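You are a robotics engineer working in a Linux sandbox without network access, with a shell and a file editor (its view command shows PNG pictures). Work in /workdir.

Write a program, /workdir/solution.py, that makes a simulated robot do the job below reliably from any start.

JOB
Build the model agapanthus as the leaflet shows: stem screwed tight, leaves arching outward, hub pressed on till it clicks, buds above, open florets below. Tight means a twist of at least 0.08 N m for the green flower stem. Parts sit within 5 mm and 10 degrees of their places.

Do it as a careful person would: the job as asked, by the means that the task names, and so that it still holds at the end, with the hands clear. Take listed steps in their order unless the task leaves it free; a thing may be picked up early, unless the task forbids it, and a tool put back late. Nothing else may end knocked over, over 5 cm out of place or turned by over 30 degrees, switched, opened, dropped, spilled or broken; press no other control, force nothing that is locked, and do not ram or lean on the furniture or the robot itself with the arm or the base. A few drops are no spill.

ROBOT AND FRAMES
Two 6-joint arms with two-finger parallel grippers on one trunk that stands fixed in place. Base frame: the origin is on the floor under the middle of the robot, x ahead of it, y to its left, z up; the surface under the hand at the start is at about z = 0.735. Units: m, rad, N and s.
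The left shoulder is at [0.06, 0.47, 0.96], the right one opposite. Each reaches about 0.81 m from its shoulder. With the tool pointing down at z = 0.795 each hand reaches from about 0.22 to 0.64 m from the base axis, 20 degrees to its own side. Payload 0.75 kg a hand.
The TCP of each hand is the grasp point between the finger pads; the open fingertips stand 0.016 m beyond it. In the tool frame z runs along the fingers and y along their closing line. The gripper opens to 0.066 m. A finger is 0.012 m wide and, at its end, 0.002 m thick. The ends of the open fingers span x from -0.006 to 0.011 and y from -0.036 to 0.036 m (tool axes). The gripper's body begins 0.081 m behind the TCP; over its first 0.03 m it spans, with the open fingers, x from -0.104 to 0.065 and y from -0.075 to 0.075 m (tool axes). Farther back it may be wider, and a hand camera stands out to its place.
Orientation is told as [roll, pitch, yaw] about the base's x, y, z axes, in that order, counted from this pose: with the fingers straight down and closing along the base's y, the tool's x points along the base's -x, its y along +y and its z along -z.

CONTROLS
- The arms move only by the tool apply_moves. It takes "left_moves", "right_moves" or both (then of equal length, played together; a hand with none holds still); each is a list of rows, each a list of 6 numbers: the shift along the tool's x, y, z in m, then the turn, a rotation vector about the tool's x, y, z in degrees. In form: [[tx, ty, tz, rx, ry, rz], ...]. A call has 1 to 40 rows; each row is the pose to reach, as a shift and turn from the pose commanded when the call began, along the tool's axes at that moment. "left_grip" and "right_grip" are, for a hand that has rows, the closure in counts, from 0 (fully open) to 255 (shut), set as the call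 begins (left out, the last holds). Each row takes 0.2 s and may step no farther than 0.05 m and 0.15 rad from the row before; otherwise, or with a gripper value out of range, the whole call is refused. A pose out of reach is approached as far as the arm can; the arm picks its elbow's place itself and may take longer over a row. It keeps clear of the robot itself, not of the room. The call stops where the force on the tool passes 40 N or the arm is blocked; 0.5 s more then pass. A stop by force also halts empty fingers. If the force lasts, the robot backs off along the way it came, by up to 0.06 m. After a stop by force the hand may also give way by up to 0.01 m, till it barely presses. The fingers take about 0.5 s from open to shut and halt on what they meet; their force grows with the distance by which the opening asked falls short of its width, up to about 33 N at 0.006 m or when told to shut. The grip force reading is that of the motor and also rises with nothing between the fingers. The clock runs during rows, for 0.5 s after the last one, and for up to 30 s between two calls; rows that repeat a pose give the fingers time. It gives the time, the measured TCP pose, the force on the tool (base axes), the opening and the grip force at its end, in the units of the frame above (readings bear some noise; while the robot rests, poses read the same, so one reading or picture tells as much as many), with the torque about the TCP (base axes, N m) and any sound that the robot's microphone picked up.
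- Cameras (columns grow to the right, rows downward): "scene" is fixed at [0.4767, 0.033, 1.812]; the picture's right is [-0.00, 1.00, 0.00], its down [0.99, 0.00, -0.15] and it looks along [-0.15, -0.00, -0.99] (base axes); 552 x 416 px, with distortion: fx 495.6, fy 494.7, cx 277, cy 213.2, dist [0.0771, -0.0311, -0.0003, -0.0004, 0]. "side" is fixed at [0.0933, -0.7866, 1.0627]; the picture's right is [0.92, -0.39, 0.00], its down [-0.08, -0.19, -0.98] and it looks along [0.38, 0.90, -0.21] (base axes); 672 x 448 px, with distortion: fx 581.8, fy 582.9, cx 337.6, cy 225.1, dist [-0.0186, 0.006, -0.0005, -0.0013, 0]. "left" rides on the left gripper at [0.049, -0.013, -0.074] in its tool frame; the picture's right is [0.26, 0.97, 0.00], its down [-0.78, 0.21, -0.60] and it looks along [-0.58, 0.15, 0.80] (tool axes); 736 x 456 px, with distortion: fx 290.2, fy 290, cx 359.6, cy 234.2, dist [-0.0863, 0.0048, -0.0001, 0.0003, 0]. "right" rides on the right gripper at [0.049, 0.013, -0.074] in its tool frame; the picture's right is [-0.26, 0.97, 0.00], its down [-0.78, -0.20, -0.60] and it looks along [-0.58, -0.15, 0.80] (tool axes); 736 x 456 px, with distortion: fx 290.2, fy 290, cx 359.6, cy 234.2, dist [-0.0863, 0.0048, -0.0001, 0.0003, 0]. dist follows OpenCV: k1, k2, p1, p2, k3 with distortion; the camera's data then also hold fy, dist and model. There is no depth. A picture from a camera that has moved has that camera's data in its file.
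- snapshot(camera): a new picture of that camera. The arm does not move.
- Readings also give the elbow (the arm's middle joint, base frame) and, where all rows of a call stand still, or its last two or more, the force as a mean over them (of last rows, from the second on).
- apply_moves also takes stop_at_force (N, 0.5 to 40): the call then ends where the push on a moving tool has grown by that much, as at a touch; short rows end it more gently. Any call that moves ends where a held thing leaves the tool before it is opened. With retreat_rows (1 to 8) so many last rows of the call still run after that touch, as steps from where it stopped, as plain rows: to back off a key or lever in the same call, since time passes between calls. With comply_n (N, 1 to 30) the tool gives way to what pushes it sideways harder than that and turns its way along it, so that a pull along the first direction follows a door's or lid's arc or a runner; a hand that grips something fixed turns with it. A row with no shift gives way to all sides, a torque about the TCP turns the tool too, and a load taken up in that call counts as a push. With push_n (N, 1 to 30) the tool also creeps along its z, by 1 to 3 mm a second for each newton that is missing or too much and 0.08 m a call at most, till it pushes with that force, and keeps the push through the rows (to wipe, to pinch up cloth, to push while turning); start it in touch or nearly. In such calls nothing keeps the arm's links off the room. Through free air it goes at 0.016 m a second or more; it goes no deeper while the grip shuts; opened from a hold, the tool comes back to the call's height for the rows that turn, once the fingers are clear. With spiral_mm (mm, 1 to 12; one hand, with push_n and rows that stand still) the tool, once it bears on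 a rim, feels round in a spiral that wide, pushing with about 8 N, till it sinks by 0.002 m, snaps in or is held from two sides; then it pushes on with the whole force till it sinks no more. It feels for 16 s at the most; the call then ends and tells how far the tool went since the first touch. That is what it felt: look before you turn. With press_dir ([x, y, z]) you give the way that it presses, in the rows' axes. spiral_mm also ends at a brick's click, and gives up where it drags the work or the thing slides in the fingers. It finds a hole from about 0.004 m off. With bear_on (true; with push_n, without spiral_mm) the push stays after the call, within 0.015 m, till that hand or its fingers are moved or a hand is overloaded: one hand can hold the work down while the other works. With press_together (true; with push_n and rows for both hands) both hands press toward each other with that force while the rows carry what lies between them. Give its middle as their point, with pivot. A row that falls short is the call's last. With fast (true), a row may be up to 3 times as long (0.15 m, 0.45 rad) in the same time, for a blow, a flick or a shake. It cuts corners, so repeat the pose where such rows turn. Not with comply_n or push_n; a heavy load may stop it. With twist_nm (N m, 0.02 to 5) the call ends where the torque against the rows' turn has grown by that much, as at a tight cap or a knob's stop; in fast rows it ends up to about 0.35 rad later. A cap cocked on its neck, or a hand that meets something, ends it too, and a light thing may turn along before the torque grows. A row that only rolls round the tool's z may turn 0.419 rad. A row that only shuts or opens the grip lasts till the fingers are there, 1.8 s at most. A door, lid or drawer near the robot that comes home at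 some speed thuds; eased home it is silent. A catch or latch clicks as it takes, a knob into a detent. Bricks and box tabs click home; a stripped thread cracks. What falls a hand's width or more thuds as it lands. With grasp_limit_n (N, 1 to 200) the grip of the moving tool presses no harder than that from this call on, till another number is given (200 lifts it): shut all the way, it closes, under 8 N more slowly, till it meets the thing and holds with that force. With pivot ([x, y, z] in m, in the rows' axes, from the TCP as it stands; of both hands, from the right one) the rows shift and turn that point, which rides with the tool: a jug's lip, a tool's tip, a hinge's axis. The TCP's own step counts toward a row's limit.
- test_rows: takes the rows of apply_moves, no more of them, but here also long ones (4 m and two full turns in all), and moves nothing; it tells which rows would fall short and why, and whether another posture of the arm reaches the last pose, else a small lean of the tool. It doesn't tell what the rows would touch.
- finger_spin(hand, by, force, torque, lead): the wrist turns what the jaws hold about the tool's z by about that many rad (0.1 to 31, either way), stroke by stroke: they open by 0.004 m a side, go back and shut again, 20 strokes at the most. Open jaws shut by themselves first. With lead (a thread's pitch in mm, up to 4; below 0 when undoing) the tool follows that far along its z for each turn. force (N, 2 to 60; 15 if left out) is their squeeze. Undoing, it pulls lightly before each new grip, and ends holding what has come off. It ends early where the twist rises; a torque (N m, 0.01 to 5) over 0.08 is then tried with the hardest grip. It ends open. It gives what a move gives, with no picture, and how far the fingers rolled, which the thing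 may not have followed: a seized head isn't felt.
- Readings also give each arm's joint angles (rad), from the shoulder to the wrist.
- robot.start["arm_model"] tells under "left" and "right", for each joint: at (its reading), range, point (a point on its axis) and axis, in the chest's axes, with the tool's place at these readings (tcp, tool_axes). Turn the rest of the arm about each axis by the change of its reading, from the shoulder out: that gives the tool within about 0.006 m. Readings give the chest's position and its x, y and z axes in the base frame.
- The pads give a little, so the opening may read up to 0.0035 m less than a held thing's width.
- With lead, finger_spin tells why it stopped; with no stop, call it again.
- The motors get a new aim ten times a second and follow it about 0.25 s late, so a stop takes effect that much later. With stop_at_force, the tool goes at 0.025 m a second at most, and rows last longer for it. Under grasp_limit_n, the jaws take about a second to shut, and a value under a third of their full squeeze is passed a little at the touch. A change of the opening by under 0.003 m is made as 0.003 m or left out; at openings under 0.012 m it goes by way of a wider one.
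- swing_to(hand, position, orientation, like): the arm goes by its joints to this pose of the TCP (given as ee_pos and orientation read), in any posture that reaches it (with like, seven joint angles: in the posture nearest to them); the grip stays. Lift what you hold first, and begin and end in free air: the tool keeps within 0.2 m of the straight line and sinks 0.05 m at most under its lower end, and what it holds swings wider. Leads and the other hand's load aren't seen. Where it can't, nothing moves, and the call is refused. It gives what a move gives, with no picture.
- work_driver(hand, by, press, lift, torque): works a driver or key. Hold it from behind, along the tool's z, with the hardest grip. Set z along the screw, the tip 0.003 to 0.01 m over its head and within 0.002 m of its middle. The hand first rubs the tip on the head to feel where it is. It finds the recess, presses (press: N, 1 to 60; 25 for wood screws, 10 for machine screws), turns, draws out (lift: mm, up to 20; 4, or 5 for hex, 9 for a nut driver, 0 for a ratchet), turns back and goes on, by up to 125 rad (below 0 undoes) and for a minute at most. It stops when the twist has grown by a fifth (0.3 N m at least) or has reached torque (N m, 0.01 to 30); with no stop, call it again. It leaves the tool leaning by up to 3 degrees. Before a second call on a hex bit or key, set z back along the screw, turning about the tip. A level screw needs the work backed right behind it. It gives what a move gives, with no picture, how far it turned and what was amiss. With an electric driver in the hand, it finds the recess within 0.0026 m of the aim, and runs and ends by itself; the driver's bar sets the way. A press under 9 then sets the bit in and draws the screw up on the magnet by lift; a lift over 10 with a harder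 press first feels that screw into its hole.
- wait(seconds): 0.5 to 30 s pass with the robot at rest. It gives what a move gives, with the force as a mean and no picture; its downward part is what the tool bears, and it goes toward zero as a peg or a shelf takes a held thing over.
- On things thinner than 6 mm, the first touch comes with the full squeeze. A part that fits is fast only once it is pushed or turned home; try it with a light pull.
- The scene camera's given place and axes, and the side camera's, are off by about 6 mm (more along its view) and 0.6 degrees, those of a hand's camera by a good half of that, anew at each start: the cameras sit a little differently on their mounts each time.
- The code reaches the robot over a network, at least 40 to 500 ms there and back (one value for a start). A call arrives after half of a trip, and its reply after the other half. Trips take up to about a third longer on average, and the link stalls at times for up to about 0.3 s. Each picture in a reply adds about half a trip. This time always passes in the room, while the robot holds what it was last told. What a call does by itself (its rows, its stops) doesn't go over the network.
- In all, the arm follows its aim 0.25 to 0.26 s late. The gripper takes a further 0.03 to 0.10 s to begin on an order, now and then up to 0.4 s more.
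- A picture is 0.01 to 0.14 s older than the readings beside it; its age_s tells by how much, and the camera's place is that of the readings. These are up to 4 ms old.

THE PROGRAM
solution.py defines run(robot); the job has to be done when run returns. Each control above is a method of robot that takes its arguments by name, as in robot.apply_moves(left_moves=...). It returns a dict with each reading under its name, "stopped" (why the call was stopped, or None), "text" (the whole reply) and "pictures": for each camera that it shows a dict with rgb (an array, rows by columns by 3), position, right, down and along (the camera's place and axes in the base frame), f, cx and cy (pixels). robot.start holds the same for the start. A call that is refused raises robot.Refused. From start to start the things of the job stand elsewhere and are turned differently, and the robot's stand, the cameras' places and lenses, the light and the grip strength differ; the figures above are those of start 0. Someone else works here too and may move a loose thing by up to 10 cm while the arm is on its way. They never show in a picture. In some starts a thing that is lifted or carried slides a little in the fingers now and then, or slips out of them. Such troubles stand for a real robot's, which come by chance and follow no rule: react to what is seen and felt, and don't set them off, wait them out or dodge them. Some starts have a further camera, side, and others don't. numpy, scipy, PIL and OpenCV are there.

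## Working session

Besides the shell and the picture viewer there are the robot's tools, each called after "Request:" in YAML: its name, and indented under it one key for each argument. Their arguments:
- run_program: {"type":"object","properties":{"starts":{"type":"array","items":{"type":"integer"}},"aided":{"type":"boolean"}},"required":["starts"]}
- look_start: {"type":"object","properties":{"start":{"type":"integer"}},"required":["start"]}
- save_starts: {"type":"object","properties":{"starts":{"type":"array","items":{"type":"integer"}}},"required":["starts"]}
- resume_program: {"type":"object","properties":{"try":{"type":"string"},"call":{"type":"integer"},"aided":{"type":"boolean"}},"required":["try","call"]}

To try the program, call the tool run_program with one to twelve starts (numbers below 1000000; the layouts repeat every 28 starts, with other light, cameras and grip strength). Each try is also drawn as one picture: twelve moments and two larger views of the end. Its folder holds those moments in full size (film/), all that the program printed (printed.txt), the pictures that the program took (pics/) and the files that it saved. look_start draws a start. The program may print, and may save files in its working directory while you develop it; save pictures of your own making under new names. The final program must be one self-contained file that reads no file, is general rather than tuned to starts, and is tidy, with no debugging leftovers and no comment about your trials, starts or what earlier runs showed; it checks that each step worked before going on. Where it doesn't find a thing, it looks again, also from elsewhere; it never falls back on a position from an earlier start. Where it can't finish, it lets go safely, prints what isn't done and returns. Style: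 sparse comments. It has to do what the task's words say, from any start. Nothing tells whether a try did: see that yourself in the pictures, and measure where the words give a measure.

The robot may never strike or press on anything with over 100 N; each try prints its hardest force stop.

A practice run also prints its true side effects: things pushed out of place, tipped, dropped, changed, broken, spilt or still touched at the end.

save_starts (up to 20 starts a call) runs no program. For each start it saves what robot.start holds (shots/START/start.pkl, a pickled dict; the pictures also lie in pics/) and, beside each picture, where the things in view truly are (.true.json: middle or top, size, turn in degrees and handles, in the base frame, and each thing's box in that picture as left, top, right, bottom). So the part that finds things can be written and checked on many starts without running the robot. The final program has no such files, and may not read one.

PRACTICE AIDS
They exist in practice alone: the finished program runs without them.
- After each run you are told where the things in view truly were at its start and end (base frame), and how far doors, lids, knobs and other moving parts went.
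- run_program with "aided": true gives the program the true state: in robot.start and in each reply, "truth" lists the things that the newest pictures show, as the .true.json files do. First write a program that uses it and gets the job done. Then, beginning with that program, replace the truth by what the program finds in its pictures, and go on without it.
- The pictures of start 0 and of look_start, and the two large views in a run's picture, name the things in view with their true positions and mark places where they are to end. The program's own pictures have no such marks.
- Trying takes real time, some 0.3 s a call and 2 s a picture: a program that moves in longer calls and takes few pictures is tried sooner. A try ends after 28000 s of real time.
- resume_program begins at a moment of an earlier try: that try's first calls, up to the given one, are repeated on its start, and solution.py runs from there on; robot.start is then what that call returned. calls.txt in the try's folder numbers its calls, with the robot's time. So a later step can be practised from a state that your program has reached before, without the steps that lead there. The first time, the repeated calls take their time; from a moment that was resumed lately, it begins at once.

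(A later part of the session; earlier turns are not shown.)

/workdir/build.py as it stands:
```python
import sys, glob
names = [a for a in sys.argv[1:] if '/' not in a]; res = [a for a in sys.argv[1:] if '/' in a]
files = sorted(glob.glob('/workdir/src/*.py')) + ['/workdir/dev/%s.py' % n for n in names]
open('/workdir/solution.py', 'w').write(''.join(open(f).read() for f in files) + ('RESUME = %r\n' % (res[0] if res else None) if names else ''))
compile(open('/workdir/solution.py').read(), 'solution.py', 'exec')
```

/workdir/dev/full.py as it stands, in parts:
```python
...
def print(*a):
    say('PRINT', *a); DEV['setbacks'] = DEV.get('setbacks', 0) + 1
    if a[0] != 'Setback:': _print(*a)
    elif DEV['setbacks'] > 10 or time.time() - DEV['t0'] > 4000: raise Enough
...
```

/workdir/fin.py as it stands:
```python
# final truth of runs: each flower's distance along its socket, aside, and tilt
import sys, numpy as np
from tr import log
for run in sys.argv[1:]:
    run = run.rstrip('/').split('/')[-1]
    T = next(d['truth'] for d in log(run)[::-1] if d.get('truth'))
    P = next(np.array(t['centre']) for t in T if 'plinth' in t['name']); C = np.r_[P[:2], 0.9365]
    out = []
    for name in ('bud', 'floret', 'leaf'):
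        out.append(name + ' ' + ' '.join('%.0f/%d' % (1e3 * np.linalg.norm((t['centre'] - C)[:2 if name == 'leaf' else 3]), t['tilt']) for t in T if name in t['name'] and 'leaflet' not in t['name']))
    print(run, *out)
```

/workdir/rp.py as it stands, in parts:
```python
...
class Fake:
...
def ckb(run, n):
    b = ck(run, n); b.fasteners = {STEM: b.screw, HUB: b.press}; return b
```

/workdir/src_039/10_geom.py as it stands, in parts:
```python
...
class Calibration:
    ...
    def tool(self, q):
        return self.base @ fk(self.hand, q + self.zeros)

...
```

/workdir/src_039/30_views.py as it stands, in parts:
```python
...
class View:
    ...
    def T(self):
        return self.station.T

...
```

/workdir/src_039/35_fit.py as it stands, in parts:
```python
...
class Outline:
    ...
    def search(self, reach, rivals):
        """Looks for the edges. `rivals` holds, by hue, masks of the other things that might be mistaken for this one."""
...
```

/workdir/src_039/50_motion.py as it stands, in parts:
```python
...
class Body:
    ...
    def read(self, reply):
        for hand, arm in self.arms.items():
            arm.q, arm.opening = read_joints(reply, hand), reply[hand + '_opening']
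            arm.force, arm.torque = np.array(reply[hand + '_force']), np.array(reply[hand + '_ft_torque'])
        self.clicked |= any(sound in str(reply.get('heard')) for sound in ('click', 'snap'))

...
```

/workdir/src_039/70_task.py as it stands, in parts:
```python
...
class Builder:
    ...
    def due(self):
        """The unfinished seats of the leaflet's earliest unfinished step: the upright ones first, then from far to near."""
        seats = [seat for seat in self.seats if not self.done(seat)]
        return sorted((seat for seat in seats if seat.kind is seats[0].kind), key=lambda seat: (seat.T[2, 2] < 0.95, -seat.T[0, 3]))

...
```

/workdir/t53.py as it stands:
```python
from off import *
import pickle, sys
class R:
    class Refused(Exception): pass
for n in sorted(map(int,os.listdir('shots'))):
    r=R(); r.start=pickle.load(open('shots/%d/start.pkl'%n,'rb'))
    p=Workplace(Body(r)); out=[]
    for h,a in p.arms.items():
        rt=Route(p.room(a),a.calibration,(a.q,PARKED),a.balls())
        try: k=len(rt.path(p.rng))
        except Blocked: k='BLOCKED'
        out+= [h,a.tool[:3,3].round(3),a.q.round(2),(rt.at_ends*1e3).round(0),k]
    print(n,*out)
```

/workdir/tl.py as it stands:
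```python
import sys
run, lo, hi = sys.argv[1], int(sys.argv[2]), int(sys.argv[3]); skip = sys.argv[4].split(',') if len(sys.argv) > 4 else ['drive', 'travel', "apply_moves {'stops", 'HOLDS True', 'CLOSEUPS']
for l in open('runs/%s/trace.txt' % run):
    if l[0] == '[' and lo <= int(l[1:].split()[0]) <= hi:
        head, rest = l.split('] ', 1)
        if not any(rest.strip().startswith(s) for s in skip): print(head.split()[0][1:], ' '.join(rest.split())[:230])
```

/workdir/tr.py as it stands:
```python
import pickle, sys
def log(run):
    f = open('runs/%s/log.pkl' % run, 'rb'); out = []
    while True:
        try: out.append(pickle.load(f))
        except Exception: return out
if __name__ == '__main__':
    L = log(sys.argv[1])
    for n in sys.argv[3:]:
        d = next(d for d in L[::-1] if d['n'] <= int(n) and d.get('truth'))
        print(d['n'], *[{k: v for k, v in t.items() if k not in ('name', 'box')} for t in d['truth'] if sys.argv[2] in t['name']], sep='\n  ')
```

```bash
cd /workdir && cat > t60.py <<'E'
from rp import *
run,hand,lo,hi=sys.argv[1],sys.argv[2],int(sys.argv[3]),int(sys.argv[4]); F=Fake(run); b=ckb(run,lo); a=b.arms[hand]; seat=b.due()[0]; prev=None
print(seat.T[:3,:3].round(2))
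for n in range(lo,hi):
    d=F.L[n]
    if d['call']!='apply_moves' or hand+'_moves' not in d['args']: continue
    b.body.read(d); T=a.calibration.tool(a.q)
    if prev is not None: r=np.array(d['args'][hand+'_moves']); print(n,len(r),'cmd',(seat.T[:3,:3].T@prev[0][:3,:3]@r[-1,:3]*1e3).round(1),'did',(seat.T[:3,:3].T@(T-prev[0])[:3,3]*1e3).round(1),'dq',((a.q-prev[1])*1e3).round(),'f',a.force)
    prev=T,a.q
print(a.q)
E
python t60.py 039_start42 left 393 436;  python tl.py 039_start42 401 405 | cut -c1-160; python tl.py 039_start42 416 419 | cut -c1-160; grep -n "guides" -B3 -A3 src/35_fit.py | cut -c1-170 | head -50
python - <<'E'
import re,glob,collections
C=collections.defaultdict(collections.Counter)
for f in glob.glob('runs/03[4-9]_*/trace.txt'):
    cur=None
    for l in list(open(f))+['[0 ] TAKE']:
        if m:=re.search(r'\] +(INSERT (\w+)|TAKE|PRINT)',l):
            if cur: C[cur[0]][cur[1]]+=1
            cur=[m.group(2),1,99] if m.group(2) else None
        elif cur and (m:=re.search(r'over mouth (-?[\d.]+)',l)):
            h=float(m.group(1)); cur[1]+= cur[2]<1.2 and h>cur[2]+3; cur[2]=h
print({k:sorted(v.items()) for k,v in C.items()})
E
```

```text
[[-0.07 -1.   -0.  ]
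 [ 1.   -0.07 -0.  ]
 [ 0.   -0.    1.  ]]
396 2 cmd [-6.5 -2.  -2. ] did [-2.   0.  -3.6] dq [-1. 10. -8. -1. -8.  3.] f [-1.4  3.2  2. ]
397 1 cmd [3.7 1.4 3.2] did [ 1.6  0.1 -0.8] dq [-1. -0.  3.  1. -1. -1.] f [ 0.5 -1.4 -1.3]
398 1 cmd [-4.9 -2.3  3. ] did [-0.  -0.1 -1.8] dq [ -4.   0.  -0.  -1. -12. -10.] f [-0.2  1.2 -0.1]
399 1 cmd [-0.8  0.3  1.5] did [-1.  -0.4  1.4] dq [ 2.  0. -5.  7.  6. -9.] f [-0.1  2.  -0.9]
402 4 cmd [  2.1  -0.  -12.9] did [-1.7 -1.  -2.4] dq [  1.  15.  -6. -14.   9.  32.] f [-2.4  3.2  6.1]
405 3 cmd [-0.2  0.9 19.5] did [1.  0.  5.9] dq [ -1. -22.   5.  15.  -5. -23.] f [ 0.9 -2.7 -4. ]
408 1 cmd [ 3.8  1.4 -5.6] did [2.  0.6 1.2] dq [ 4. -0.  4.  4. 14.  7.] f [ 0.9 -0.1 -0.5]
411 3 cmd [ -1.9  -1.2 -10.4] did [-0.4 -0.1 -5.8] dq [ -4.  14.  -0. -18.  -9.  17.] f [-1.   2.1  2.1]
412 1 cmd [-1.3 -0.   7.6] did [-0.6 -0.1  0.1] dq [-0.  0. -1. -3. -0. -3.] f [-1.   0.8 -0.6]
413 1 cmd [ 2.   1.  -1.2] did [ 0.4 -0.   0.5] dq [1. 0. 1. 1. 4. 4.] f [-0.5 -0.4 -0.8]
414 1 cmd [-0.4  0.2  0.1] did [0.  0.9 0.3] dq [ 4. -0. -1.  7.  4. -5.] f [0.7 0.8 0.5]
417 4 cmd [ -1.9  -1.8 -11.1] did [-3.  -1.8 -2.4] dq [ -4.  11. -11.  -8.  -6.   9.] f [-3.4  4.6  8.7]
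420 3 cmd [-0.8  0.4 20.5] did [-0.3 -0.5  6.2] dq [ -1. -20.  -2.  21.  -5. -33.] f [ 2.  -2.9 -3.6]
423 2 cmd [ 3.9  1.8 -5.4] did [1.5 1.9 1.4] dq [ 8. -2.  6.  5. 15.  7.] f [ 0.8 -0.3 -0.4]
424 1 cmd [ 1.4 -1.3  0.3] did [ 1.4 -0.2 -0.5] dq [-2.  0.  3. -3.  0.  3.] f [ 1.  -1.9 -1. ]
427 3 cmd [  1.3   1.9 -13.2] did [ 0.8 -0.  -4.5] dq [ -7.   7.   6. -21. -13.  16.] f [ 0.7 -1.4  1.7]
428 1 cmd [-4.5 -2.2  8.6] did [-0.7 -0.2 -0.6] dq [-2.  0.  0. -7. -6.  2.] f [-0.8  0.2  0.3]
429 1 cmd [1.4 1.4 0.1] did [0.1 0.  0. ] dq [ 0. -0. -0.  1.  0. -0.] f [ 0.2 -0.8 -0.9]
432 3 cmd [-2.8 -0.6 -9.6] did [-1.7 -0.5 -1.7] dq [  4.  16.  -4. -19.  19.  22.] f [-3.1  3.1  7.2]
435 3 cmd [ 1.3 -0.  19.1] did [0.6 0.6 4. ] dq [  1. -15.   4.  12.  -3. -19.] f [ 1.1 -2.6 -3.4]
[ 1.1309  0.4931  2.241  -1.8117  0.8993  2.6791]
401 measure [0.74 0.93] leaf [34.9 1.5 25.2] z[-0.86 -0.04 -0.5 ] yaw 89 in left plinth [373.2 141.2 735. ] z[ 0. -0. 1.] yaw 4
401 sight aside 0.3 over mouth 2.8 turn 0.8
404 measure [0.75 0.95] leaf [35.1 1.6 25.2] z[-0.87 -0.04 -0.5 ] yaw 88 in left plinth [373.2 141.2 735. ] z[ 0. -0. 1.] yaw 4
404 sight aside 2.7 over mouth -0.1 turn 0.6
416 measure [0.77 0.95] leaf [34.9 1.6 25.2] z[-0.86 -0.04 -0.5 ] yaw 89 in left plinth [373.4 141.3 735.1] z[ 0. -0. 1.] yaw 4
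416 sight aside 0.2 over mouth 2.1 turn 0.5
419 measure [0.77 0.92] leaf [35.1 1.8 25.3] z[-0.87 -0.04 -0.5 ] yaw 89 in left plinth [373.2 141.3 735. ] z[ 0. -0. 1.] yaw 4
419 sight aside 3.7 over mouth -0.1 turn 0.4
100-        return np.sum(counted & (self.strength > 0.12) & (np.abs(self.misses()[1]) < 1.3)), counted.sum()
101-
102-
103:def fit(rig, spreads, views, others, reaches=(10, 5, 3, 2), learn=False, guides=()):
104-    """Moves things, and slightly the cameras, till their outlines lie on the pictures' edges.
105-
106:    `spreads` maps each thing to how far it may be from its present pose. `guides` ride on those things and help
107-    where these are out of sight. Returns each thing's outlines.
108-    """
109-    things = list(spreads)
110-    holders = [thing.holder for thing in things if thing.holder]
111-    stations = list(dict.fromkeys(view.stations[name] for view in views for name in [view.name] + holders))
112-    column = {item: 6 * k + np.arange(6) for k, item in enumerate(stations + things)}
113:    carrier = {part: thing for thing in things for part in thing.stack if part is thing or part in guides}
114-    before = {thing: thing.T for thing in things}
115-    present = dict.fromkeys(things + list(others))
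116-    rivals = {(view, thing): {hue: view.silhouettes([(t.mesh, t.seen_in(view)) for t in present if t is not thing], hue)
{'stem': [(1, 26), (2, 5)], 'leaf': [(1, 109), (2, 13), (3, 3), (4, 2)], 'hub': [(1, 30)], 'bud': [(1, 181)], 'floret': [(1, 144), (2, 2), (3, 1)]}
```

```bash
cd /workdir && python t53.py | grep -c BLOCKED; OMP_NUM_THREADS=1 python mock.py 028_start5 | tail -1 | cut -c1-60,300-; python build.py log full
```

```text
0
028_start5 cpu 75 t 1013 calls 392 pics 366 [ 0.37 -0.06] sl0.5 | L26:0.2 >2 fl:0.5 | L19:1.2 fl:0.5 | L19:1.4 fl:0.4 | <The agapanthus is built.>
```

Request:
run_program:
  starts: [42,34,35,36,37,40,43,44,45,46,47,48]
  aided: true

```text
start 42: the program ran to its end; ended at 2008 s after 1144 calls; force stops 0; side effects: none; picture: runs/040_start42/film.png
truly, at the start (base frame, m): stone plinth middle [0.465, 0.096, 0.761], turned -84.0 degrees; strap leaf middle [0.373, -0.197, 0.786], turned -92.0 degrees; strap leaf middle [0.423, -0.199, 0.786], turned -92.0 degrees; strap leaf middle [0.473, -0.201, 0.786], turned -92.0 degrees; strap leaf middle [0.522, -0.203, 0.786], turned -92.0 degrees; purple bud middle [0.38, 0.498, 0.778], turned -90.0 degrees; purple bud middle [0.38, 0.433, 0.778], turned -90.0 degrees; purple bud middle [0.38, 0.368, 0.778], turned -90.0 degrees; purple bud middle [0.38, 0.303, 0.778], turned -90.0 degrees; purple bud middle [0.45, 0.498, 0.778], turned -90.0 degrees; purple bud middle [0.45, 0.433, 0.778], turned -90.0 degrees; open blue floret middle [0.323, 0.135, 0.745], turned 158.0 degrees; open blue floret middle [0.329, 0.416, 0.745], turned -39.0 degrees; open blue floret middle [0.712, 0.435, 0.745], turned -87.0 degrees; open blue floret middle [0.583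, 0.465, 0.745], turned 180.0 degrees; open blue floret middle [0.556, 0.361, 0.745], turned 177.0 degrees
truly, at the end (base frame, m): stone plinth middle [0.377, 0.13, 0.761], turned -85.0 degrees; strap leaf middle [0.446, 0.136, 0.804], turned 5.0 degrees; strap leaf middle [0.371, 0.199, 0.804], turned 95.0 degrees; strap leaf middle [0.308, 0.124, 0.804], turned -175.0 degrees; strap leaf middle [0.383, 0.061, 0.804], turned -85.0 degrees; purple bud middle [0.376, 0.133, 0.989], turned -139.0 degrees; purple bud middle [0.357, 0.153, 0.979], turned -140.0 degrees; purple bud middle [0.35, 0.117, 0.98], turned -134.0 degrees; purple bud middle [0.38, 0.1, 0.979], turned 2.0 degrees; purple bud middle [0.393, 0.156, 0.979], turned -136.0 degrees; purple bud middle [0.406, 0.122, 0.979], turned 111.0 degrees; open blue floret middle [0.373, 0.176, 0.958], turned 125.0 degrees; open blue floret middle [0.407, 0.094, 0.958], turned 58.0 degrees; open blue floret middle [0.352, 0.09, 0.958], turned -16.0 degrees; open blue floret middle [0.42, 0.147, 0.958], turned -8.0 degrees; open blue floret middle [0.332, 0.141, 0.958], turned -58.0 degrees
The agapanthus is built.

start 34: the program ran to its end; ended at 1860 s after 1208 calls; force stops 0; side effects: none; picture: runs/040_start34/film.png
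truly, at the start (base frame, m): stone plinth middle [0.546, 0.035, 0.761], turned -107.0 degrees; strap leaf middle [0.425, -0.252, 0.786], turned -90.0 degrees; strap leaf middle [0.475, -0.252, 0.786], turned -90.0 degrees; strap leaf middle [0.525, -0.252, 0.786], turned -90.0 degrees; strap leaf middle [0.575, -0.252, 0.786], turned -90.0 degrees; purple bud middle [0.43, 0.448, 0.778], turned -90.0 degrees; purple bud middle [0.43, 0.383, 0.778], turned -90.0 degrees; purple bud middle [0.43, 0.318, 0.778], turned -90.0 degrees; purple bud middle [0.43, 0.253, 0.778], turned -90.0 degrees; purple bud middle [0.5, 0.448, 0.778], turned -90.0 degrees; purple bud middle [0.5, 0.383, 0.778], turned -90.0 degrees; open blue floret middle [0.654, 0.306, 0.745], turned 153.0 degrees; open blue floret middle [0.47, 0.149, 0.745], turned 81.0 degrees; open blue floret middle [0.362, 0.358, 0.745], turned 170.0 degrees; open blue floret middle [0.631, 0.457, 0.745], turned 111.0 degrees; open blue floret middle [0.392, 0.069, 0.745], turned -153.0 degrees
truly, at the end (base frame, m): stone plinth middle [0.391, 0.091, 0.761], turned -115.0 degrees; strap leaf middle [0.454, 0.062, 0.804], turned -25.0 degrees; strap leaf middle [0.42, 0.154, 0.804], turned 65.0 degrees; strap leaf middle [0.363, 0.028, 0.804], turned -115.0 degrees; strap leaf middle [0.328, 0.121, 0.804], turned 155.0 degrees; purple bud middle [0.362, 0.085, 0.979], turned 176.0 degrees; purple bud middle [0.387, 0.061, 0.979], turned 99.0 degrees; purple bud middle [0.376, 0.118, 0.979], turned -126.0 degrees; purple bud middle [0.411, 0.114, 0.979], turned -118.0 degrees; purple bud middle [0.419, 0.079, 0.979], turned 127.0 degrees; purple bud middle [0.391, 0.094, 0.989], turned -164.0 degrees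; open blue floret middle [0.359, 0.058, 0.958], turned 97.0 degrees; open blue floret middle [0.398, 0.137, 0.958], turned 53.0 degrees; open blue floret middle [0.437, 0.101, 0.958], turned -39.0 degrees; open blue floret middle [0.414, 0.051, 0.958], turned 149.0 degrees; open blue floret middle [0.349, 0.112, 0.958], turned 52.0 degrees
The agapanthus is built.

start 35: the program ran to its end; ended at 2051 s after 1175 calls; force stops 0; side effects: none; picture: runs/040_start35/film.png
truly, at the start (base frame, m): stone plinth middle [0.496, -0.018, 0.761], turned -86.0 degrees; strap leaf middle [0.377, -0.335, 0.786], turned -96.0 degrees; strap leaf middle [0.426, -0.34, 0.786], turned -96.0 degrees; strap leaf middle [0.476, -0.345, 0.786], turned -96.0 degrees; strap leaf middle [0.526, -0.35, 0.786], turned -96.0 degrees; purple bud middle [0.38, 0.348, 0.778], turned -90.0 degrees; purple bud middle [0.38, 0.283, 0.778], turned -90.0 degrees; purple bud middle [0.38, 0.218, 0.778], turned -90.0 degrees; purple bud middle [0.38, 0.153, 0.778], turned -90.0 degrees; purple bud middle [0.45, 0.348, 0.778], turned -90.0 degrees; purple bud middle [0.45, 0.283, 0.778], turned -90.0 degrees; open blue floret middle [0.659, 0.356, 0.745], turned -31.0 degrees; open blue floret middle [0.512, 0.418, 0.745], turned 70.0 degrees; open blue floret middle [0.497, 0.113, 0.76], turned 5.0 degrees; open blue floret middle [0.336, 0.311, 0.745], turned -29.0 degrees; open blue floret middle [0.373, 0.025, 0.745], turned -141.0 degrees
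truly, at the end (base frame, m): stone plinth middle [0.357, -0.066, 0.761], turned -94.0 degrees; strap leaf middle [0.362, 0.003, 0.804], turned 86.0 degrees; strap leaf middle [0.351, -0.135, 0.804], turned -94.0 degrees; strap leaf middle [0.288, -0.062, 0.804], turned 176.0 degrees; strap leaf middle [0.426, -0.072, 0.804], turned -4.0 degrees; purple bud middle [0.353, -0.096, 0.98], turned -10.0 degrees; purple bud middle [0.343, -0.041, 0.98], turned -125.0 degrees; purple bud middle [0.327, -0.072, 0.979], turned -138.0 degrees; purple bud middle [0.376, -0.043, 0.979], turned -108.0 degrees; purple bud middle [0.383, -0.08, 0.98], turned -78.0 degrees; purple bud middle [0.356, -0.07, 0.989], turned 141.0 degrees; open blue floret middle [0.314, -0.049, 0.958], turned 21.0 degrees; open blue floret middle [0.36, -0.02, 0.958], turned 36.0 degrees; open blue floret middle [0.402, -0.055, 0.958], turned -63.0 degrees; open blue floret middle [0.327, -0.102, 0.958], turned 4.0 degrees; open blue floret middle [0.381, -0.106, 0.958], turned 19.0 degrees
The agapanthus is built.

start 36: the program ran to its end; ended at 2054 s after 1083 calls; force stops 0; side effects: none; picture: runs/040_start36/film.png
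truly, at the start (base frame, m): stone plinth middle [0.482, -0.021, 0.761], turned -76.0 degrees; strap leaf middle [0.375, -0.352, 0.786], turned -90.0 degrees; strap leaf middle [0.425, -0.352, 0.786], turned -90.0 degrees; strap leaf middle [0.475, -0.352, 0.786], turned -90.0 degrees; strap leaf middle [0.525, -0.352, 0.786], turned -90.0 degrees; purple bud middle [0.38, 0.348, 0.778], turned -90.0 degrees; purple bud middle [0.38, 0.283, 0.778], turned -90.0 degrees; purple bud middle [0.38, 0.218, 0.778], turned -90.0 degrees; purple bud middle [0.38, 0.153, 0.778], turned -90.0 degrees; purple bud middle [0.45, 0.348, 0.778], turned -90.0 degrees; purple bud middle [0.45, 0.283, 0.778], turned -90.0 degrees; open blue floret middle [0.385, 0.049, 0.745], turned -68.0 degrees; open blue floret middle [0.669, 0.271, 0.745], turned -143.0 degrees; open blue floret middle [0.353, 0.428, 0.745], turned 108.0 degrees; open blue floret middle [0.328, 0.28, 0.745], turned -135.0 degrees; open blue floret middle [0.549, 0.46, 0.737], turned 7.0 degrees
truly, at the end (base frame, m): stone plinth middle [0.386, -0.094, 0.761], turned -82.0 degrees; strap leaf middle [0.395, -0.162, 0.804], turned -82.0 degrees; strap leaf middle [0.455, -0.085, 0.804], turned 8.0 degrees; strap leaf middle [0.318, -0.102, 0.804], turned -172.0 degrees; strap leaf middle [0.377, -0.025, 0.804], turned 98.0 degrees; purple bud middle [0.381, -0.064, 0.979], turned -144.0 degrees; purple bud middle [0.408, -0.115, 0.98], turned -17.0 degrees; purple bud middle [0.357, -0.087, 0.979], turned -161.0 degrees; purple bud middle [0.384, -0.092, 0.989], turned 128.0 degrees; purple bud middle [0.372, -0.12, 0.979], turned -33.0 degrees; purple bud middle [0.411, -0.079, 0.98], turned 121.0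 degrees; open blue floret middle [0.432, -0.101, 0.958], turned 20.0 degrees; open blue floret middle [0.344, -0.112, 0.959], turned 99.0 degrees; open blue floret middle [0.391, -0.14, 0.959], turned -111.0 degrees; open blue floret middle [0.409, -0.053, 0.958], turned 31.0 degrees; open blue floret middle [0.356, -0.059, 0.959], turned 28.0 degrees
The agapanthus is built.

start 37: the program ran to its end; ended at 1889 s after 1135 calls; force stops 0; side effects: none; picture: runs/040_start37/film.png
truly, at the start (base frame, m): stone plinth middle [0.48, -0.003, 0.761], turned -77.0 degrees; strap leaf middle [0.375, -0.302, 0.786], turned -90.0 degrees; strap leaf middle [0.425, -0.302, 0.786], turned -90.0 degrees; strap leaf middle [0.475, -0.302, 0.786], turned -90.0 degrees; strap leaf middle [0.525, -0.302, 0.786], turned -90.0 degrees; purple bud middle [0.38, 0.398, 0.778], turned -90.0 degrees; purple bud middle [0.38, 0.333, 0.778], turned -90.0 degrees; purple bud middle [0.38, 0.268, 0.778], turned -90.0 degrees; purple bud middle [0.38, 0.203, 0.778], turned -90.0 degrees; purple bud middle [0.45, 0.398, 0.778], turned -90.0 degrees; purple bud middle [0.45, 0.333, 0.778], turned -90.0 degrees; open blue floret middle [0.58, 0.435, 0.745], turned 111.0 degrees; open blue floret middle [0.368, 0.073, 0.745], turned -62.0 degrees; open blue floret middle [0.272, 0.455, 0.741], turned 93.0 degrees; open blue floret middle [0.698, 0.33, 0.745], turned -36.0 degrees; open blue floret middle [0.326, 0.334, 0.745], turned -26.0 degrees
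truly, at the end (base frame, m): stone plinth middle [0.371, -0.074, 0.761], turned -79.0 degrees; strap leaf middle [0.439, -0.062, 0.804], turned 11.0 degrees; strap leaf middle [0.357, -0.006, 0.804], turned 101.0 degrees; strap leaf middle [0.303, -0.088, 0.804], turned -169.0 degrees; strap leaf middle [0.384, -0.142, 0.804], turned -79.0 degrees; purple bud middle [0.399, -0.081, 0.98], turned -77.0 degrees; purple bud middle [0.378, -0.104, 0.979], turned 36.0 degrees; purple bud middle [0.344, -0.089, 0.979], turned -1.0 degrees; purple bud middle [0.386, -0.049, 0.98], turned -34.0 degrees; purple bud middle [0.348, -0.056, 0.98], turned -127.0 degrees; purple bud middle [0.369, -0.071, 0.989], turned -25.0 degrees; open blue floret middle [0.411, -0.052, 0.958], turned -22.0 degrees; open blue floret middle [0.35, -0.116, 0.958], turned 49.0 degrees; open blue floret middle [0.362, -0.029, 0.958], turned 42.0 degrees; open blue floret middle [0.325, -0.067, 0.959], turned -66.0 degrees; open blue floret middle [0.404, -0.107, 0.958], turned 34.0 degrees
The agapanthus is built.

start 40: the program ran to its end; ended at 1610 s after 1058 calls; force stops 0; side effects: none; picture: runs/040_start40/film.png
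truly, at the start (base frame, m): stone plinth middle [0.453, 0.122, 0.761], turned -90.0 degrees; strap leaf middle [0.375, -0.202, 0.786], turned -90.0 degrees; strap leaf middle [0.425, -0.202, 0.786], turned -90.0 degrees; strap leaf middle [0.475, -0.202, 0.786], turned -90.0 degrees; strap leaf middle [0.525, -0.202, 0.786], turned -90.0 degrees; purple bud middle [0.38, 0.498, 0.778], turned -90.0 degrees; purple bud middle [0.38, 0.433, 0.778], turned -90.0 degrees; purple bud middle [0.38, 0.368, 0.778], turned -90.0 degrees; purple bud middle [0.38, 0.303, 0.778], turned -90.0 degrees; purple bud middle [0.45, 0.498, 0.778], turned -90.0 degrees; purple bud middle [0.45, 0.433, 0.778], turned -90.0 degrees; open blue floret middle [0.363, 0.611, 0.736], turned -17.0 degrees; open blue floret middle [0.506, -0.012, 0.745], turned -95.0 degrees; open blue floret middle [0.393, 0.257, 0.745], turned 59.0 degrees; open blue floret middle [0.264, 0.363, 0.739], turned 95.0 degrees; open blue floret middle [0.555, 0.219, 0.745], turned -85.0 degrees
truly, at the end (base frame, m): stone plinth middle [0.351, 0.102, 0.761], turned -97.0 degrees; strap leaf middle [0.42, 0.093, 0.804], turned -7.0 degrees; strap leaf middle [0.36, 0.17, 0.804], turned 83.0 degrees; strap leaf middle [0.343, 0.033, 0.804], turned -97.0 degrees; strap leaf middle [0.283, 0.11, 0.804], turned 173.0 degrees; purple bud middle [0.325, 0.087, 0.979], turned 178.0 degrees; purple bud middle [0.328, 0.121, 0.98], turned -136.0 degrees; purple bud middle [0.362, 0.129, 0.98], turned -101.0 degrees; purple bud middle [0.359, 0.073, 0.98], turned -24.0 degrees; purple bud middle [0.352, 0.099, 0.989], turned -99.0 degrees; purple bud middle [0.381, 0.101, 0.98], turned 7.0 degrees; open blue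 floret middle [0.306, 0.106, 0.959], turned -78.0 degrees; open blue floret middle [0.385, 0.07, 0.958], turned -135.0 degrees; open blue floret middle [0.341, 0.146, 0.959], turned 63.0 degrees; open blue floret middle [0.334, 0.059, 0.959], turned 19.0 degrees; open blue floret middle [0.392, 0.124, 0.958], turned -21.0 degrees
The agapanthus is built.

start 43: the program ran to its end; ended at 1557 s after 1069 calls; force stops 0; side effects: none; picture: runs/040_start43/film.png
truly, at the start (base frame, m): stone plinth middle [0.449, 0.091, 0.761], turned -98.0 degrees; strap leaf middle [0.325, -0.202, 0.786], turned -90.0 degrees; strap leaf middle [0.375, -0.202, 0.786], turned -90.0 degrees; strap leaf middle [0.425, -0.202, 0.786], turned -90.0 degrees; strap leaf middle [0.475, -0.202, 0.786], turned -90.0 degrees; purple bud middle [0.33, 0.497, 0.778], turned -90.0 degrees; purple bud middle [0.33, 0.433, 0.778], turned -90.0 degrees; purple bud middle [0.33, 0.367, 0.778], turned -90.0 degrees; purple bud middle [0.33, 0.303, 0.778], turned -90.0 degrees; purple bud middle [0.4, 0.497, 0.778], turned -90.0 degrees; purple bud middle [0.4, 0.433, 0.778], turned -90.0 degrees; open blue floret middle [0.436, 0.561, 0.745], turned -93.0 degrees; open blue floret middle [0.343, 0.035, 0.745], turned -69.0 degrees; open blue floret middle [0.593, 0.468, 0.745], turned -42.0 degrees; open blue floret middle [0.55, 0.513, 0.745], turned 119.0 degrees; open blue floret middle [0.51, 0.243, 0.745], turned -79.0 degrees
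truly, at the end (base frame, m): stone plinth middle [0.311, 0.033, 0.761], turned -100.0 degrees; strap leaf middle [0.379, 0.021, 0.804], turned -10.0 degrees; strap leaf middle [0.322, 0.101, 0.804], turned 80.0 degrees; strap leaf middle [0.298, -0.035, 0.804], turned -100.0 degrees; strap leaf middle [0.242, 0.045, 0.804], turned 170.0 degrees; purple bud middle [0.284, 0.044, 0.98], turned -178.0 degrees; purple bud middle [0.317, 0.062, 0.98], turned -155.0 degrees; purple bud middle [0.288, 0.015, 0.98], turned 154.0 degrees; purple bud middle [0.326, 0.008, 0.98], turned 144.0 degrees; purple bud middle [0.34, 0.039, 0.979], turned 160.0 degrees; purple bud middle [0.314, 0.031, 0.989], turned -177.0 degrees; open blue floret middle [0.343, 0.066, 0.958], turned -5.0 degrees; open blue floret middle [0.29, 0.074, 0.958], turned 7.0 degrees; open blue floret middle [0.265, 0.025, 0.958], turned 82.0 degrees; open blue floret middle [0.352, 0.012, 0.958], turned -57.0 degrees; open blue floret middle [0.304, -0.013, 0.958], turned -176.0 degrees
The agapanthus is built.

start 44: the program ran to its end; ended at 1778 s after 1016 calls; force stops 0; side effects: none; picture: runs/040_start44/film.png
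truly, at the start (base frame, m): stone plinth middle [0.523, 0.04, 0.761], turned -86.0 degrees; strap leaf middle [0.423, -0.269, 0.786], turned -101.0 degrees; strap leaf middle [0.472, -0.278, 0.786], turned -101.0 degrees; strap leaf middle [0.521, -0.288, 0.786], turned -101.0 degrees; strap leaf middle [0.57, -0.297, 0.786], turned -101.0 degrees; purple bud middle [0.43, 0.398, 0.778], turned -90.0 degrees; purple bud middle [0.43, 0.333, 0.778], turned -90.0 degrees; purple bud middle [0.43, 0.268, 0.778], turned -90.0 degrees; purple bud middle [0.43, 0.203, 0.778], turned -90.0 degrees; purple bud middle [0.5, 0.398, 0.778], turned -90.0 degrees; purple bud middle [0.5, 0.333, 0.778], turned -90.0 degrees; open blue floret middle [0.364, 0.376, 0.745], turned 174.0 degrees; open blue floret middle [0.379, 0.089, 0.745], turned -8.0 degrees; open blue floret middle [0.62, 0.316, 0.745], turned 43.0 degrees; open blue floret middle [0.479, 0.136, 0.745], turned 97.0 degrees; open blue floret middle [0.385, 0.182, 0.745], turned -34.0 degrees
truly, at the end (base frame, m): stone plinth middle [0.405, -0.074, 0.761], turned -89.0 degrees; strap leaf middle [0.474, -0.073, 0.804], turned 1.0 degrees; strap leaf middle [0.407, -0.143, 0.804], turned -89.0 degrees; strap leaf middle [0.404, -0.005, 0.804], turned 91.0 degrees; strap leaf middle [0.336, -0.076, 0.804], turned -179.0 degrees; purple bud middle [0.396, -0.103, 0.979], turned -13.0 degrees; purple bud middle [0.375, -0.076, 0.979], turned -93.0 degrees; purple bud middle [0.394, -0.046, 0.979], turned -134.0 degrees; purple bud middle [0.407, -0.071, 0.989], turned -16.0 degrees; purple bud middle [0.43, -0.058, 0.98], turned -19.0 degrees; purple bud middle [0.43, -0.092, 0.979], turned -90.0 degrees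; open blue floret middle [0.368, -0.101, 0.958], turned 72.0 degrees; open blue floret middle [0.421, -0.117, 0.959], turned 149.0 degrees; open blue floret middle [0.452, -0.074, 0.958], turned 51.0 degrees; open blue floret middle [0.418, -0.029, 0.958], turned 24.0 degrees; open blue floret middle [0.369, -0.045, 0.959], turned 11.0 degrees
The agapanthus is built.

start 45: the program ran to its end; ended at 1652 s after 1086 calls; force stops 0; side effects: none; picture: runs/040_start45/film.png
truly, at the start (base frame, m): stone plinth middle [0.485, 0.054, 0.761], turned -91.0 degrees; strap leaf middle [0.377, -0.252, 0.786], turned -83.0 degrees; strap leaf middle [0.426, -0.247, 0.786], turned -83.0 degrees; strap leaf middle [0.476, -0.241, 0.786], turned -83.0 degrees; strap leaf middle [0.526, -0.235, 0.786], turned -83.0 degrees; purple bud middle [0.38, 0.448, 0.778], turned -90.0 degrees; purple bud middle [0.38, 0.382, 0.778], turned -90.0 degrees; purple bud middle [0.38, 0.318, 0.778], turned -90.0 degrees; purple bud middle [0.38, 0.253, 0.778], turned -90.0 degrees; purple bud middle [0.45, 0.448, 0.778], turned -90.0 degrees; purple bud middle [0.45, 0.383, 0.778], turned -90.0 degrees; open blue floret middle [0.43, 0.489, 0.745], turned -103.0 degrees; open blue floret middle [0.331, 0.131, 0.745], turned -162.0 degrees; open blue floret middle [0.443, 0.505, 0.745], turned 115.0 degrees; open blue floret middle [0.528, 0.188, 0.745], turned 31.0 degrees; open blue floret middle [0.416, 0.162, 0.745], turned 137.0 degrees
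truly, at the end (base frame, m): stone plinth middle [0.342, -0.037, 0.761], turned -94.0 degrees; strap leaf middle [0.347, 0.032, 0.804], turned 86.0 degrees; strap leaf middle [0.411, -0.041, 0.804], turned -4.0 degrees; strap leaf middle [0.337, -0.106, 0.804], turned -94.0 degrees; strap leaf middle [0.273, -0.033, 0.804], turned 176.0 degrees; purple bud middle [0.359, -0.061, 0.98], turned -26.0 degrees; purple bud middle [0.315, -0.024, 0.98], turned -139.0 degrees; purple bud middle [0.322, -0.061, 0.979], turned 136.0 degrees; purple bud middle [0.341, -0.008, 0.98], turned -123.0 degrees; purple bud middle [0.371, -0.03, 0.979], turned 104.0 degrees; purple bud middle [0.345, -0.037, 0.989], turned -165.0 degrees; open blue floret middle [0.297, -0.046, 0.959], turned -45.0 degrees; open blue floret middle [0.318, 0.002, 0.958], turned -9.0 degrees; open blue floret middle [0.338, -0.084, 0.958], turned 162.0 degrees; open blue floret middle [0.372, -0.003, 0.958], turned -23.0 degrees; open blue floret middle [0.385, -0.055, 0.958], turned -72.0 degrees
The agapanthus is built.

start 46: the program ran to its end; ended at 2095 s after 1115 calls; force stops 0; side effects: none; picture: runs/040_start46/film.png
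truly, at the start (base frame, m): stone plinth middle [0.462, 0.037, 0.761], turned -81.0 degrees; strap leaf middle [0.375, -0.252, 0.786], turned -90.0 degrees; strap leaf middle [0.425, -0.252, 0.786], turned -90.0 degrees; strap leaf middle [0.475, -0.252, 0.786], turned -90.0 degrees; strap leaf middle [0.525, -0.252, 0.786], turned -90.0 degrees; purple bud middle [0.38, 0.448, 0.778], turned -90.0 degrees; purple bud middle [0.38, 0.383, 0.778], turned -90.0 degrees; purple bud middle [0.38, 0.318, 0.778], turned -90.0 degrees; purple bud middle [0.38, 0.253, 0.778], turned -90.0 degrees; purple bud middle [0.45, 0.448, 0.778], turned -90.0 degrees; purple bud middle [0.45, 0.382, 0.778], turned -90.0 degrees; open blue floret middle [0.316, 0.456, 0.745], turned -164.0 degrees; open blue floret middle [0.456, -0.057, 0.745], turned 28.0 degrees; open blue floret middle [0.532, 0.15, 0.745], turned -117.0 degrees; open blue floret middle [0.353, 0.043, 0.745], turned -133.0 degrees; open blue floret middle [0.576, 0.163, 0.745], turned -12.0 degrees
truly, at the end (base frame, m): stone plinth middle [0.352, 0.091, 0.761], turned -70.0 degrees; strap leaf middle [0.417, 0.115, 0.804], turned 20.0 degrees; strap leaf middle [0.376, 0.026, 0.804], turned -70.0 degrees; strap leaf middle [0.328, 0.156, 0.804], turned 110.0 degrees; strap leaf middle [0.286, 0.069, 0.804], turned -160.0 degrees; purple bud middle [0.334, 0.116, 0.979], turned -135.0 degrees; purple bud middle [0.369, 0.117, 0.979], turned -110.0 degrees; purple bud middle [0.355, 0.093, 0.989], turned 145.0 degrees; purple bud middle [0.381, 0.083, 0.979], turned 2.0 degrees; purple bud middle [0.354, 0.061, 0.98], turned -33.0 degrees; purple bud middle [0.45, 0.383, 0.778], turned -90.0 degrees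; open blue floret middle [0.316, 0.456, 0.745], turned -164.0 degrees; open blue floret middle [0.456, -0.057, 0.745], turned 28.0 degrees; open blue floret middle [0.532, 0.15, 0.745], turned -117.0 degrees; open blue floret middle [0.464, 0.283, 0.77], turned -124.0 degrees; open blue floret middle [0.576, 0.163, 0.745], turned -12.0 degrees
DEV STOP

start 47: the program ran to its end; ended at 1870 s after 1001 calls; force stops 0; side effects: model leaf is still touched; picture: runs/040_start47/film.png
truly, at the start (base frame, m): stone plinth middle [0.447, -0.019, 0.761], turned -96.0 degrees; strap leaf middle [0.375, -0.352, 0.786], turned -90.0 degrees; strap leaf middle [0.425, -0.352, 0.786], turned -90.0 degrees; strap leaf middle [0.475, -0.352, 0.786], turned -90.0 degrees; strap leaf middle [0.525, -0.352, 0.786], turned -90.0 degrees; purple bud middle [0.38, 0.348, 0.778], turned -90.0 degrees; purple bud middle [0.38, 0.283, 0.778], turned -90.0 degrees; purple bud middle [0.38, 0.218, 0.778], turned -90.0 degrees; purple bud middle [0.38, 0.153, 0.778], turned -90.0 degrees; purple bud middle [0.45, 0.348, 0.778], turned -90.0 degrees; purple bud middle [0.45, 0.282, 0.778], turned -90.0 degrees; open blue floret middle [0.564, -0.047, 0.745], turned -173.0 degrees; open blue floret middle [0.326, 0.127, 0.745], turned -159.0 degrees; open blue floret middle [0.487, 0.46, 0.737], turned 10.0 degrees; open blue floret middle [0.589, 0.216, 0.745], turned 134.0 degrees; open blue floret middle [0.397, 0.396, 0.745], turned -112.0 degrees
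truly, at the end (base frame, m): stone plinth middle [0.367, -0.079, 0.761], turned -134.0 degrees; strap leaf middle [0.421, 0.045, 0.852], turned -103.0 degrees; strap leaf middle [0.626, -0.213, 0.741], turned -17.0 degrees; strap leaf middle [0.415, -0.029, 0.804], turned 46.0 degrees; strap leaf middle [0.416, -0.127, 0.804], turned -44.0 degrees; purple bud middle [0.38, 0.348, 0.778], turned -90.0 degrees; purple bud middle [0.38, 0.283, 0.778], turned -90.0 degrees; purple bud middle [0.38, 0.218, 0.778], turned -90.0 degrees; purple bud middle [0.38, 0.153, 0.778], turned -90.0 degrees; purple bud middle [0.45, 0.348, 0.778], turned -90.0 degrees; purple bud middle [0.45, 0.282, 0.778], turned -90.0 degrees; open blue floret middle [0.496, -0.45, 0.745], turned -39.0 degrees; open blue floret middle [0.326, 0.127, 0.745], turned -159.0 degrees; open blue floret middle [0.487, 0.46, 0.737], turned 10.0 degrees; open blue floret middle [0.589, 0.216, 0.745], turned 134.0 degrees; open blue floret middle [0.397, 0.396, 0.745], turned -112.0 degrees
DEV STOP

start 48: the program ran to its end; ended at 1666 s after 1010 calls; force stops 0; side effects: none; picture: runs/040_start48/film.png
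truly, at the start (base frame, m): stone plinth middle [0.455, 0.041, 0.761], turned -88.0 degrees; strap leaf middle [0.372, -0.242, 0.786], turned -89.0 degrees; strap leaf middle [0.422, -0.242, 0.786], turned -89.0 degrees; strap leaf middle [0.472, -0.241, 0.786], turned -89.0 degrees; strap leaf middle [0.522, -0.24, 0.786], turned -89.0 degrees; purple bud middle [0.38, 0.448, 0.778], turned -90.0 degrees; purple bud middle [0.38, 0.383, 0.778], turned -90.0 degrees; purple bud middle [0.38, 0.318, 0.778], turned -90.0 degrees; purple bud middle [0.38, 0.253, 0.778], turned -90.0 degrees; purple bud middle [0.45, 0.448, 0.778], turned -90.0 degrees; purple bud middle [0.45, 0.382, 0.778], turned -90.0 degrees; open blue floret middle [0.353, -0.011, 0.745], turned -137.0 degrees; open blue floret middle [0.362, 0.144, 0.745], turned -146.0 degrees; open blue floret middle [0.492, 0.144, 0.745], turned -118.0 degrees; open blue floret middle [0.699, 0.398, 0.745], turned -26.0 degrees; open blue floret middle [0.325, 0.418, 0.745], turned -25.0 degrees
truly, at the end (base frame, m): stone plinth middle [0.346, -0.048, 0.761], turned -97.0 degrees; strap leaf middle [0.355, 0.021, 0.804], turned 83.0 degrees; strap leaf middle [0.336, -0.116, 0.804], turned -97.0 degrees; strap leaf middle [0.277, -0.038, 0.804], turned 173.0 degrees; strap leaf middle [0.414, -0.056, 0.804], turned -7.0 degrees; purple bud middle [0.331, -0.021, 0.979], turned -151.0 degrees; purple bud middle [0.316, -0.054, 0.98], turned 136.0 degrees; purple bud middle [0.34, -0.077, 0.98], turned -153.0 degrees; purple bud middle [0.366, -0.025, 0.979], turned -163.0 degrees; purple bud middle [0.373, -0.059, 0.98], turned -79.0 degrees; purple bud middle [0.342, -0.048, 0.989], turned 160.0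 degrees; open blue floret middle [0.391, -0.04, 0.958], turned -120.0 degrees; open blue floret middle [0.367, -0.089, 0.958], turned -164.0 degrees; open blue floret middle [0.314, -0.082, 0.958], turned 86.0 degrees; open blue floret middle [0.304, -0.027, 0.958], turned -95.0 degrees; open blue floret middle [0.351, -0.002, 0.958], turned 29.0 degrees
The agapanthus is built.
```

```bash
cd /workdir && cp -r src src_040 && python fin.py runs/040_* 2>&1 | tail -60; for r in runs/040_start46 runs/040_start47; do echo == $r; grep -h "PRINT\|SHOVE" $r/trace.txt; done; wc -l src/*
```

```text
040_start34 bud 52/38 52/38 53/39 52/38 52/39 53/5 floret 51/69 51/69 52/69 51/69 52/69 leaf 69/4 69/4 69/4 70/4
040_start35 bud 53/36 52/36 52/38 52/39 53/37 53/7 floret 51/69 51/69 51/69 52/68 51/69 leaf 69/4 69/4 69/4 69/4
040_start36 bud 52/38 53/37 52/37 53/5 52/38 52/36 floret 51/69 51/67 51/67 52/69 51/67 leaf 69/4 70/4 68/4 70/4
040_start37 bud 52/35 52/38 53/38 52/36 52/36 53/7 floret 50/69 52/68 51/68 52/66 51/69 leaf 69/4 69/4 69/4 69/4
040_start40 bud 52/39 53/37 52/37 53/37 53/5 53/37 floret 50/66 51/69 50/66 51/67 51/69 leaf 70/4 69/4 69/4 68/4
040_start42 bud 53/7 52/39 53/37 52/39 52/39 52/38 floret 51/69 52/69 52/69 51/69 51/68 leaf 69/4 69/4 69/4 69/4
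040_start43 bud 52/36 53/37 52/35 52/36 52/38 53/7 floret 51/69 51/67 51/69 51/69 51/69 leaf 69/4 69/4 69/4 70/4
040_start44 bud 52/39 52/38 52/38 53/6 53/37 52/39 floret 51/68 51/68 52/69 52/69 51/67 leaf 69/4 69/4 69/4 69/4
040_start45 bud 53/35 53/37 53/39 52/37 52/39 53/6 floret 51/66 51/68 52/69 50/68 51/69 leaf 69/4 69/4 69/4 69/4
040_start46 bud 52/38 53/39 53/7 52/38 53/38 346/0 floret 414/78 263/78 269/78 278/78 303/78 leaf 69/4 69/4 69/4 70/4
040_start47 bud 456/0 395/0 337/0 281/0 463/0 403/0 floret 437/78 284/78 587/67 416/78 513/78 leaf 135/136 292/86 69/4 69/4
040_start48 bud 53/38 53/38 53/38 52/39 52/37 53/6 floret 51/69 51/69 51/69 52/68 51/68 leaf 70/4 69/4 70/4 68/4
== runs/040_start46
[780 t1358 w1653 c96] PRINT Setback: the bud is not where it should be
[808 t1427 w1717 c101] PRINT Setback: the bud is not where it should be
[837 t1500 w1790 c106] PRINT Setback: the bud is not where it should be
[867 t1572 w1864 c111] PRINT Setback: the bud is not where it should be
[956 t1718 w2047 c125] PRINT Setback: the bud is not where it should be
[984 t1794 w2118 c131] PRINT Setback: the bud is not where it should be
[1013 t1858 w2180 c136] PRINT Setback: the bud is not where it should be
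[1042 t1924 w2245 c142] PRINT Setback: the bud is not where it should be
[1071 t1994 w2313 c147] PRINT Setback: the bud is not where it should be
[1099 t2060 w2376 c151] PRINT Setback: the bud is not where it should be
[1115 t2095 w2410 c154] PRINT Setback: the bud is not where it should be
== runs/040_start47
[114 t311 w341 c32] PRINT Setback: the plinth is not where it should be
[159 t404 w435 c38] PRINT Setback: the left arm stopped: stopped in row 4 (left hand): the arm was blocked (hand on the other arm); the commanded pose is now the measured one
[167 t420 w449 c41] PRINT Setback: the plinth is not where it should be
[462 t989 w990 c63] PRINT Setback: the fingers missed the leaf
[814 t1458 w1644 c88] PRINT Setback: the leaf has shifted in the hand
[815 t1460 w1646 c88] PRINT Setback: no leaf could be brought to its seat
[925 t1675 w1924 c105] PRINT Setback: the leaf is not where it should be
[931 t1686 w1941 c108] PRINT Setback: the leaf is not where it should be
[986 t1817 w2090 c120] PRINT Setback: the leaf is not where it should be
[994 t1842 w2124 c124] PRINT Setback: the leaf is not where it should be
[1001 t1870 w2162 c126] PRINT Setback: the leaf is not where it should be
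   232 src/10_geom.py
   113 src/20_shapes.py
   148 src/25_parts.py
   262 src/30_views.py
   158 src/35_fit.py
   228 src/37_find.py
   150 src/40_plan.py
   109 src/45_grips.py
   197 src/50_motion.py
   232 src/55_survey.py
   114 src/58_planner.py
   347 src/60_handle.py
   281 src/70_task.py
  2571 total
```

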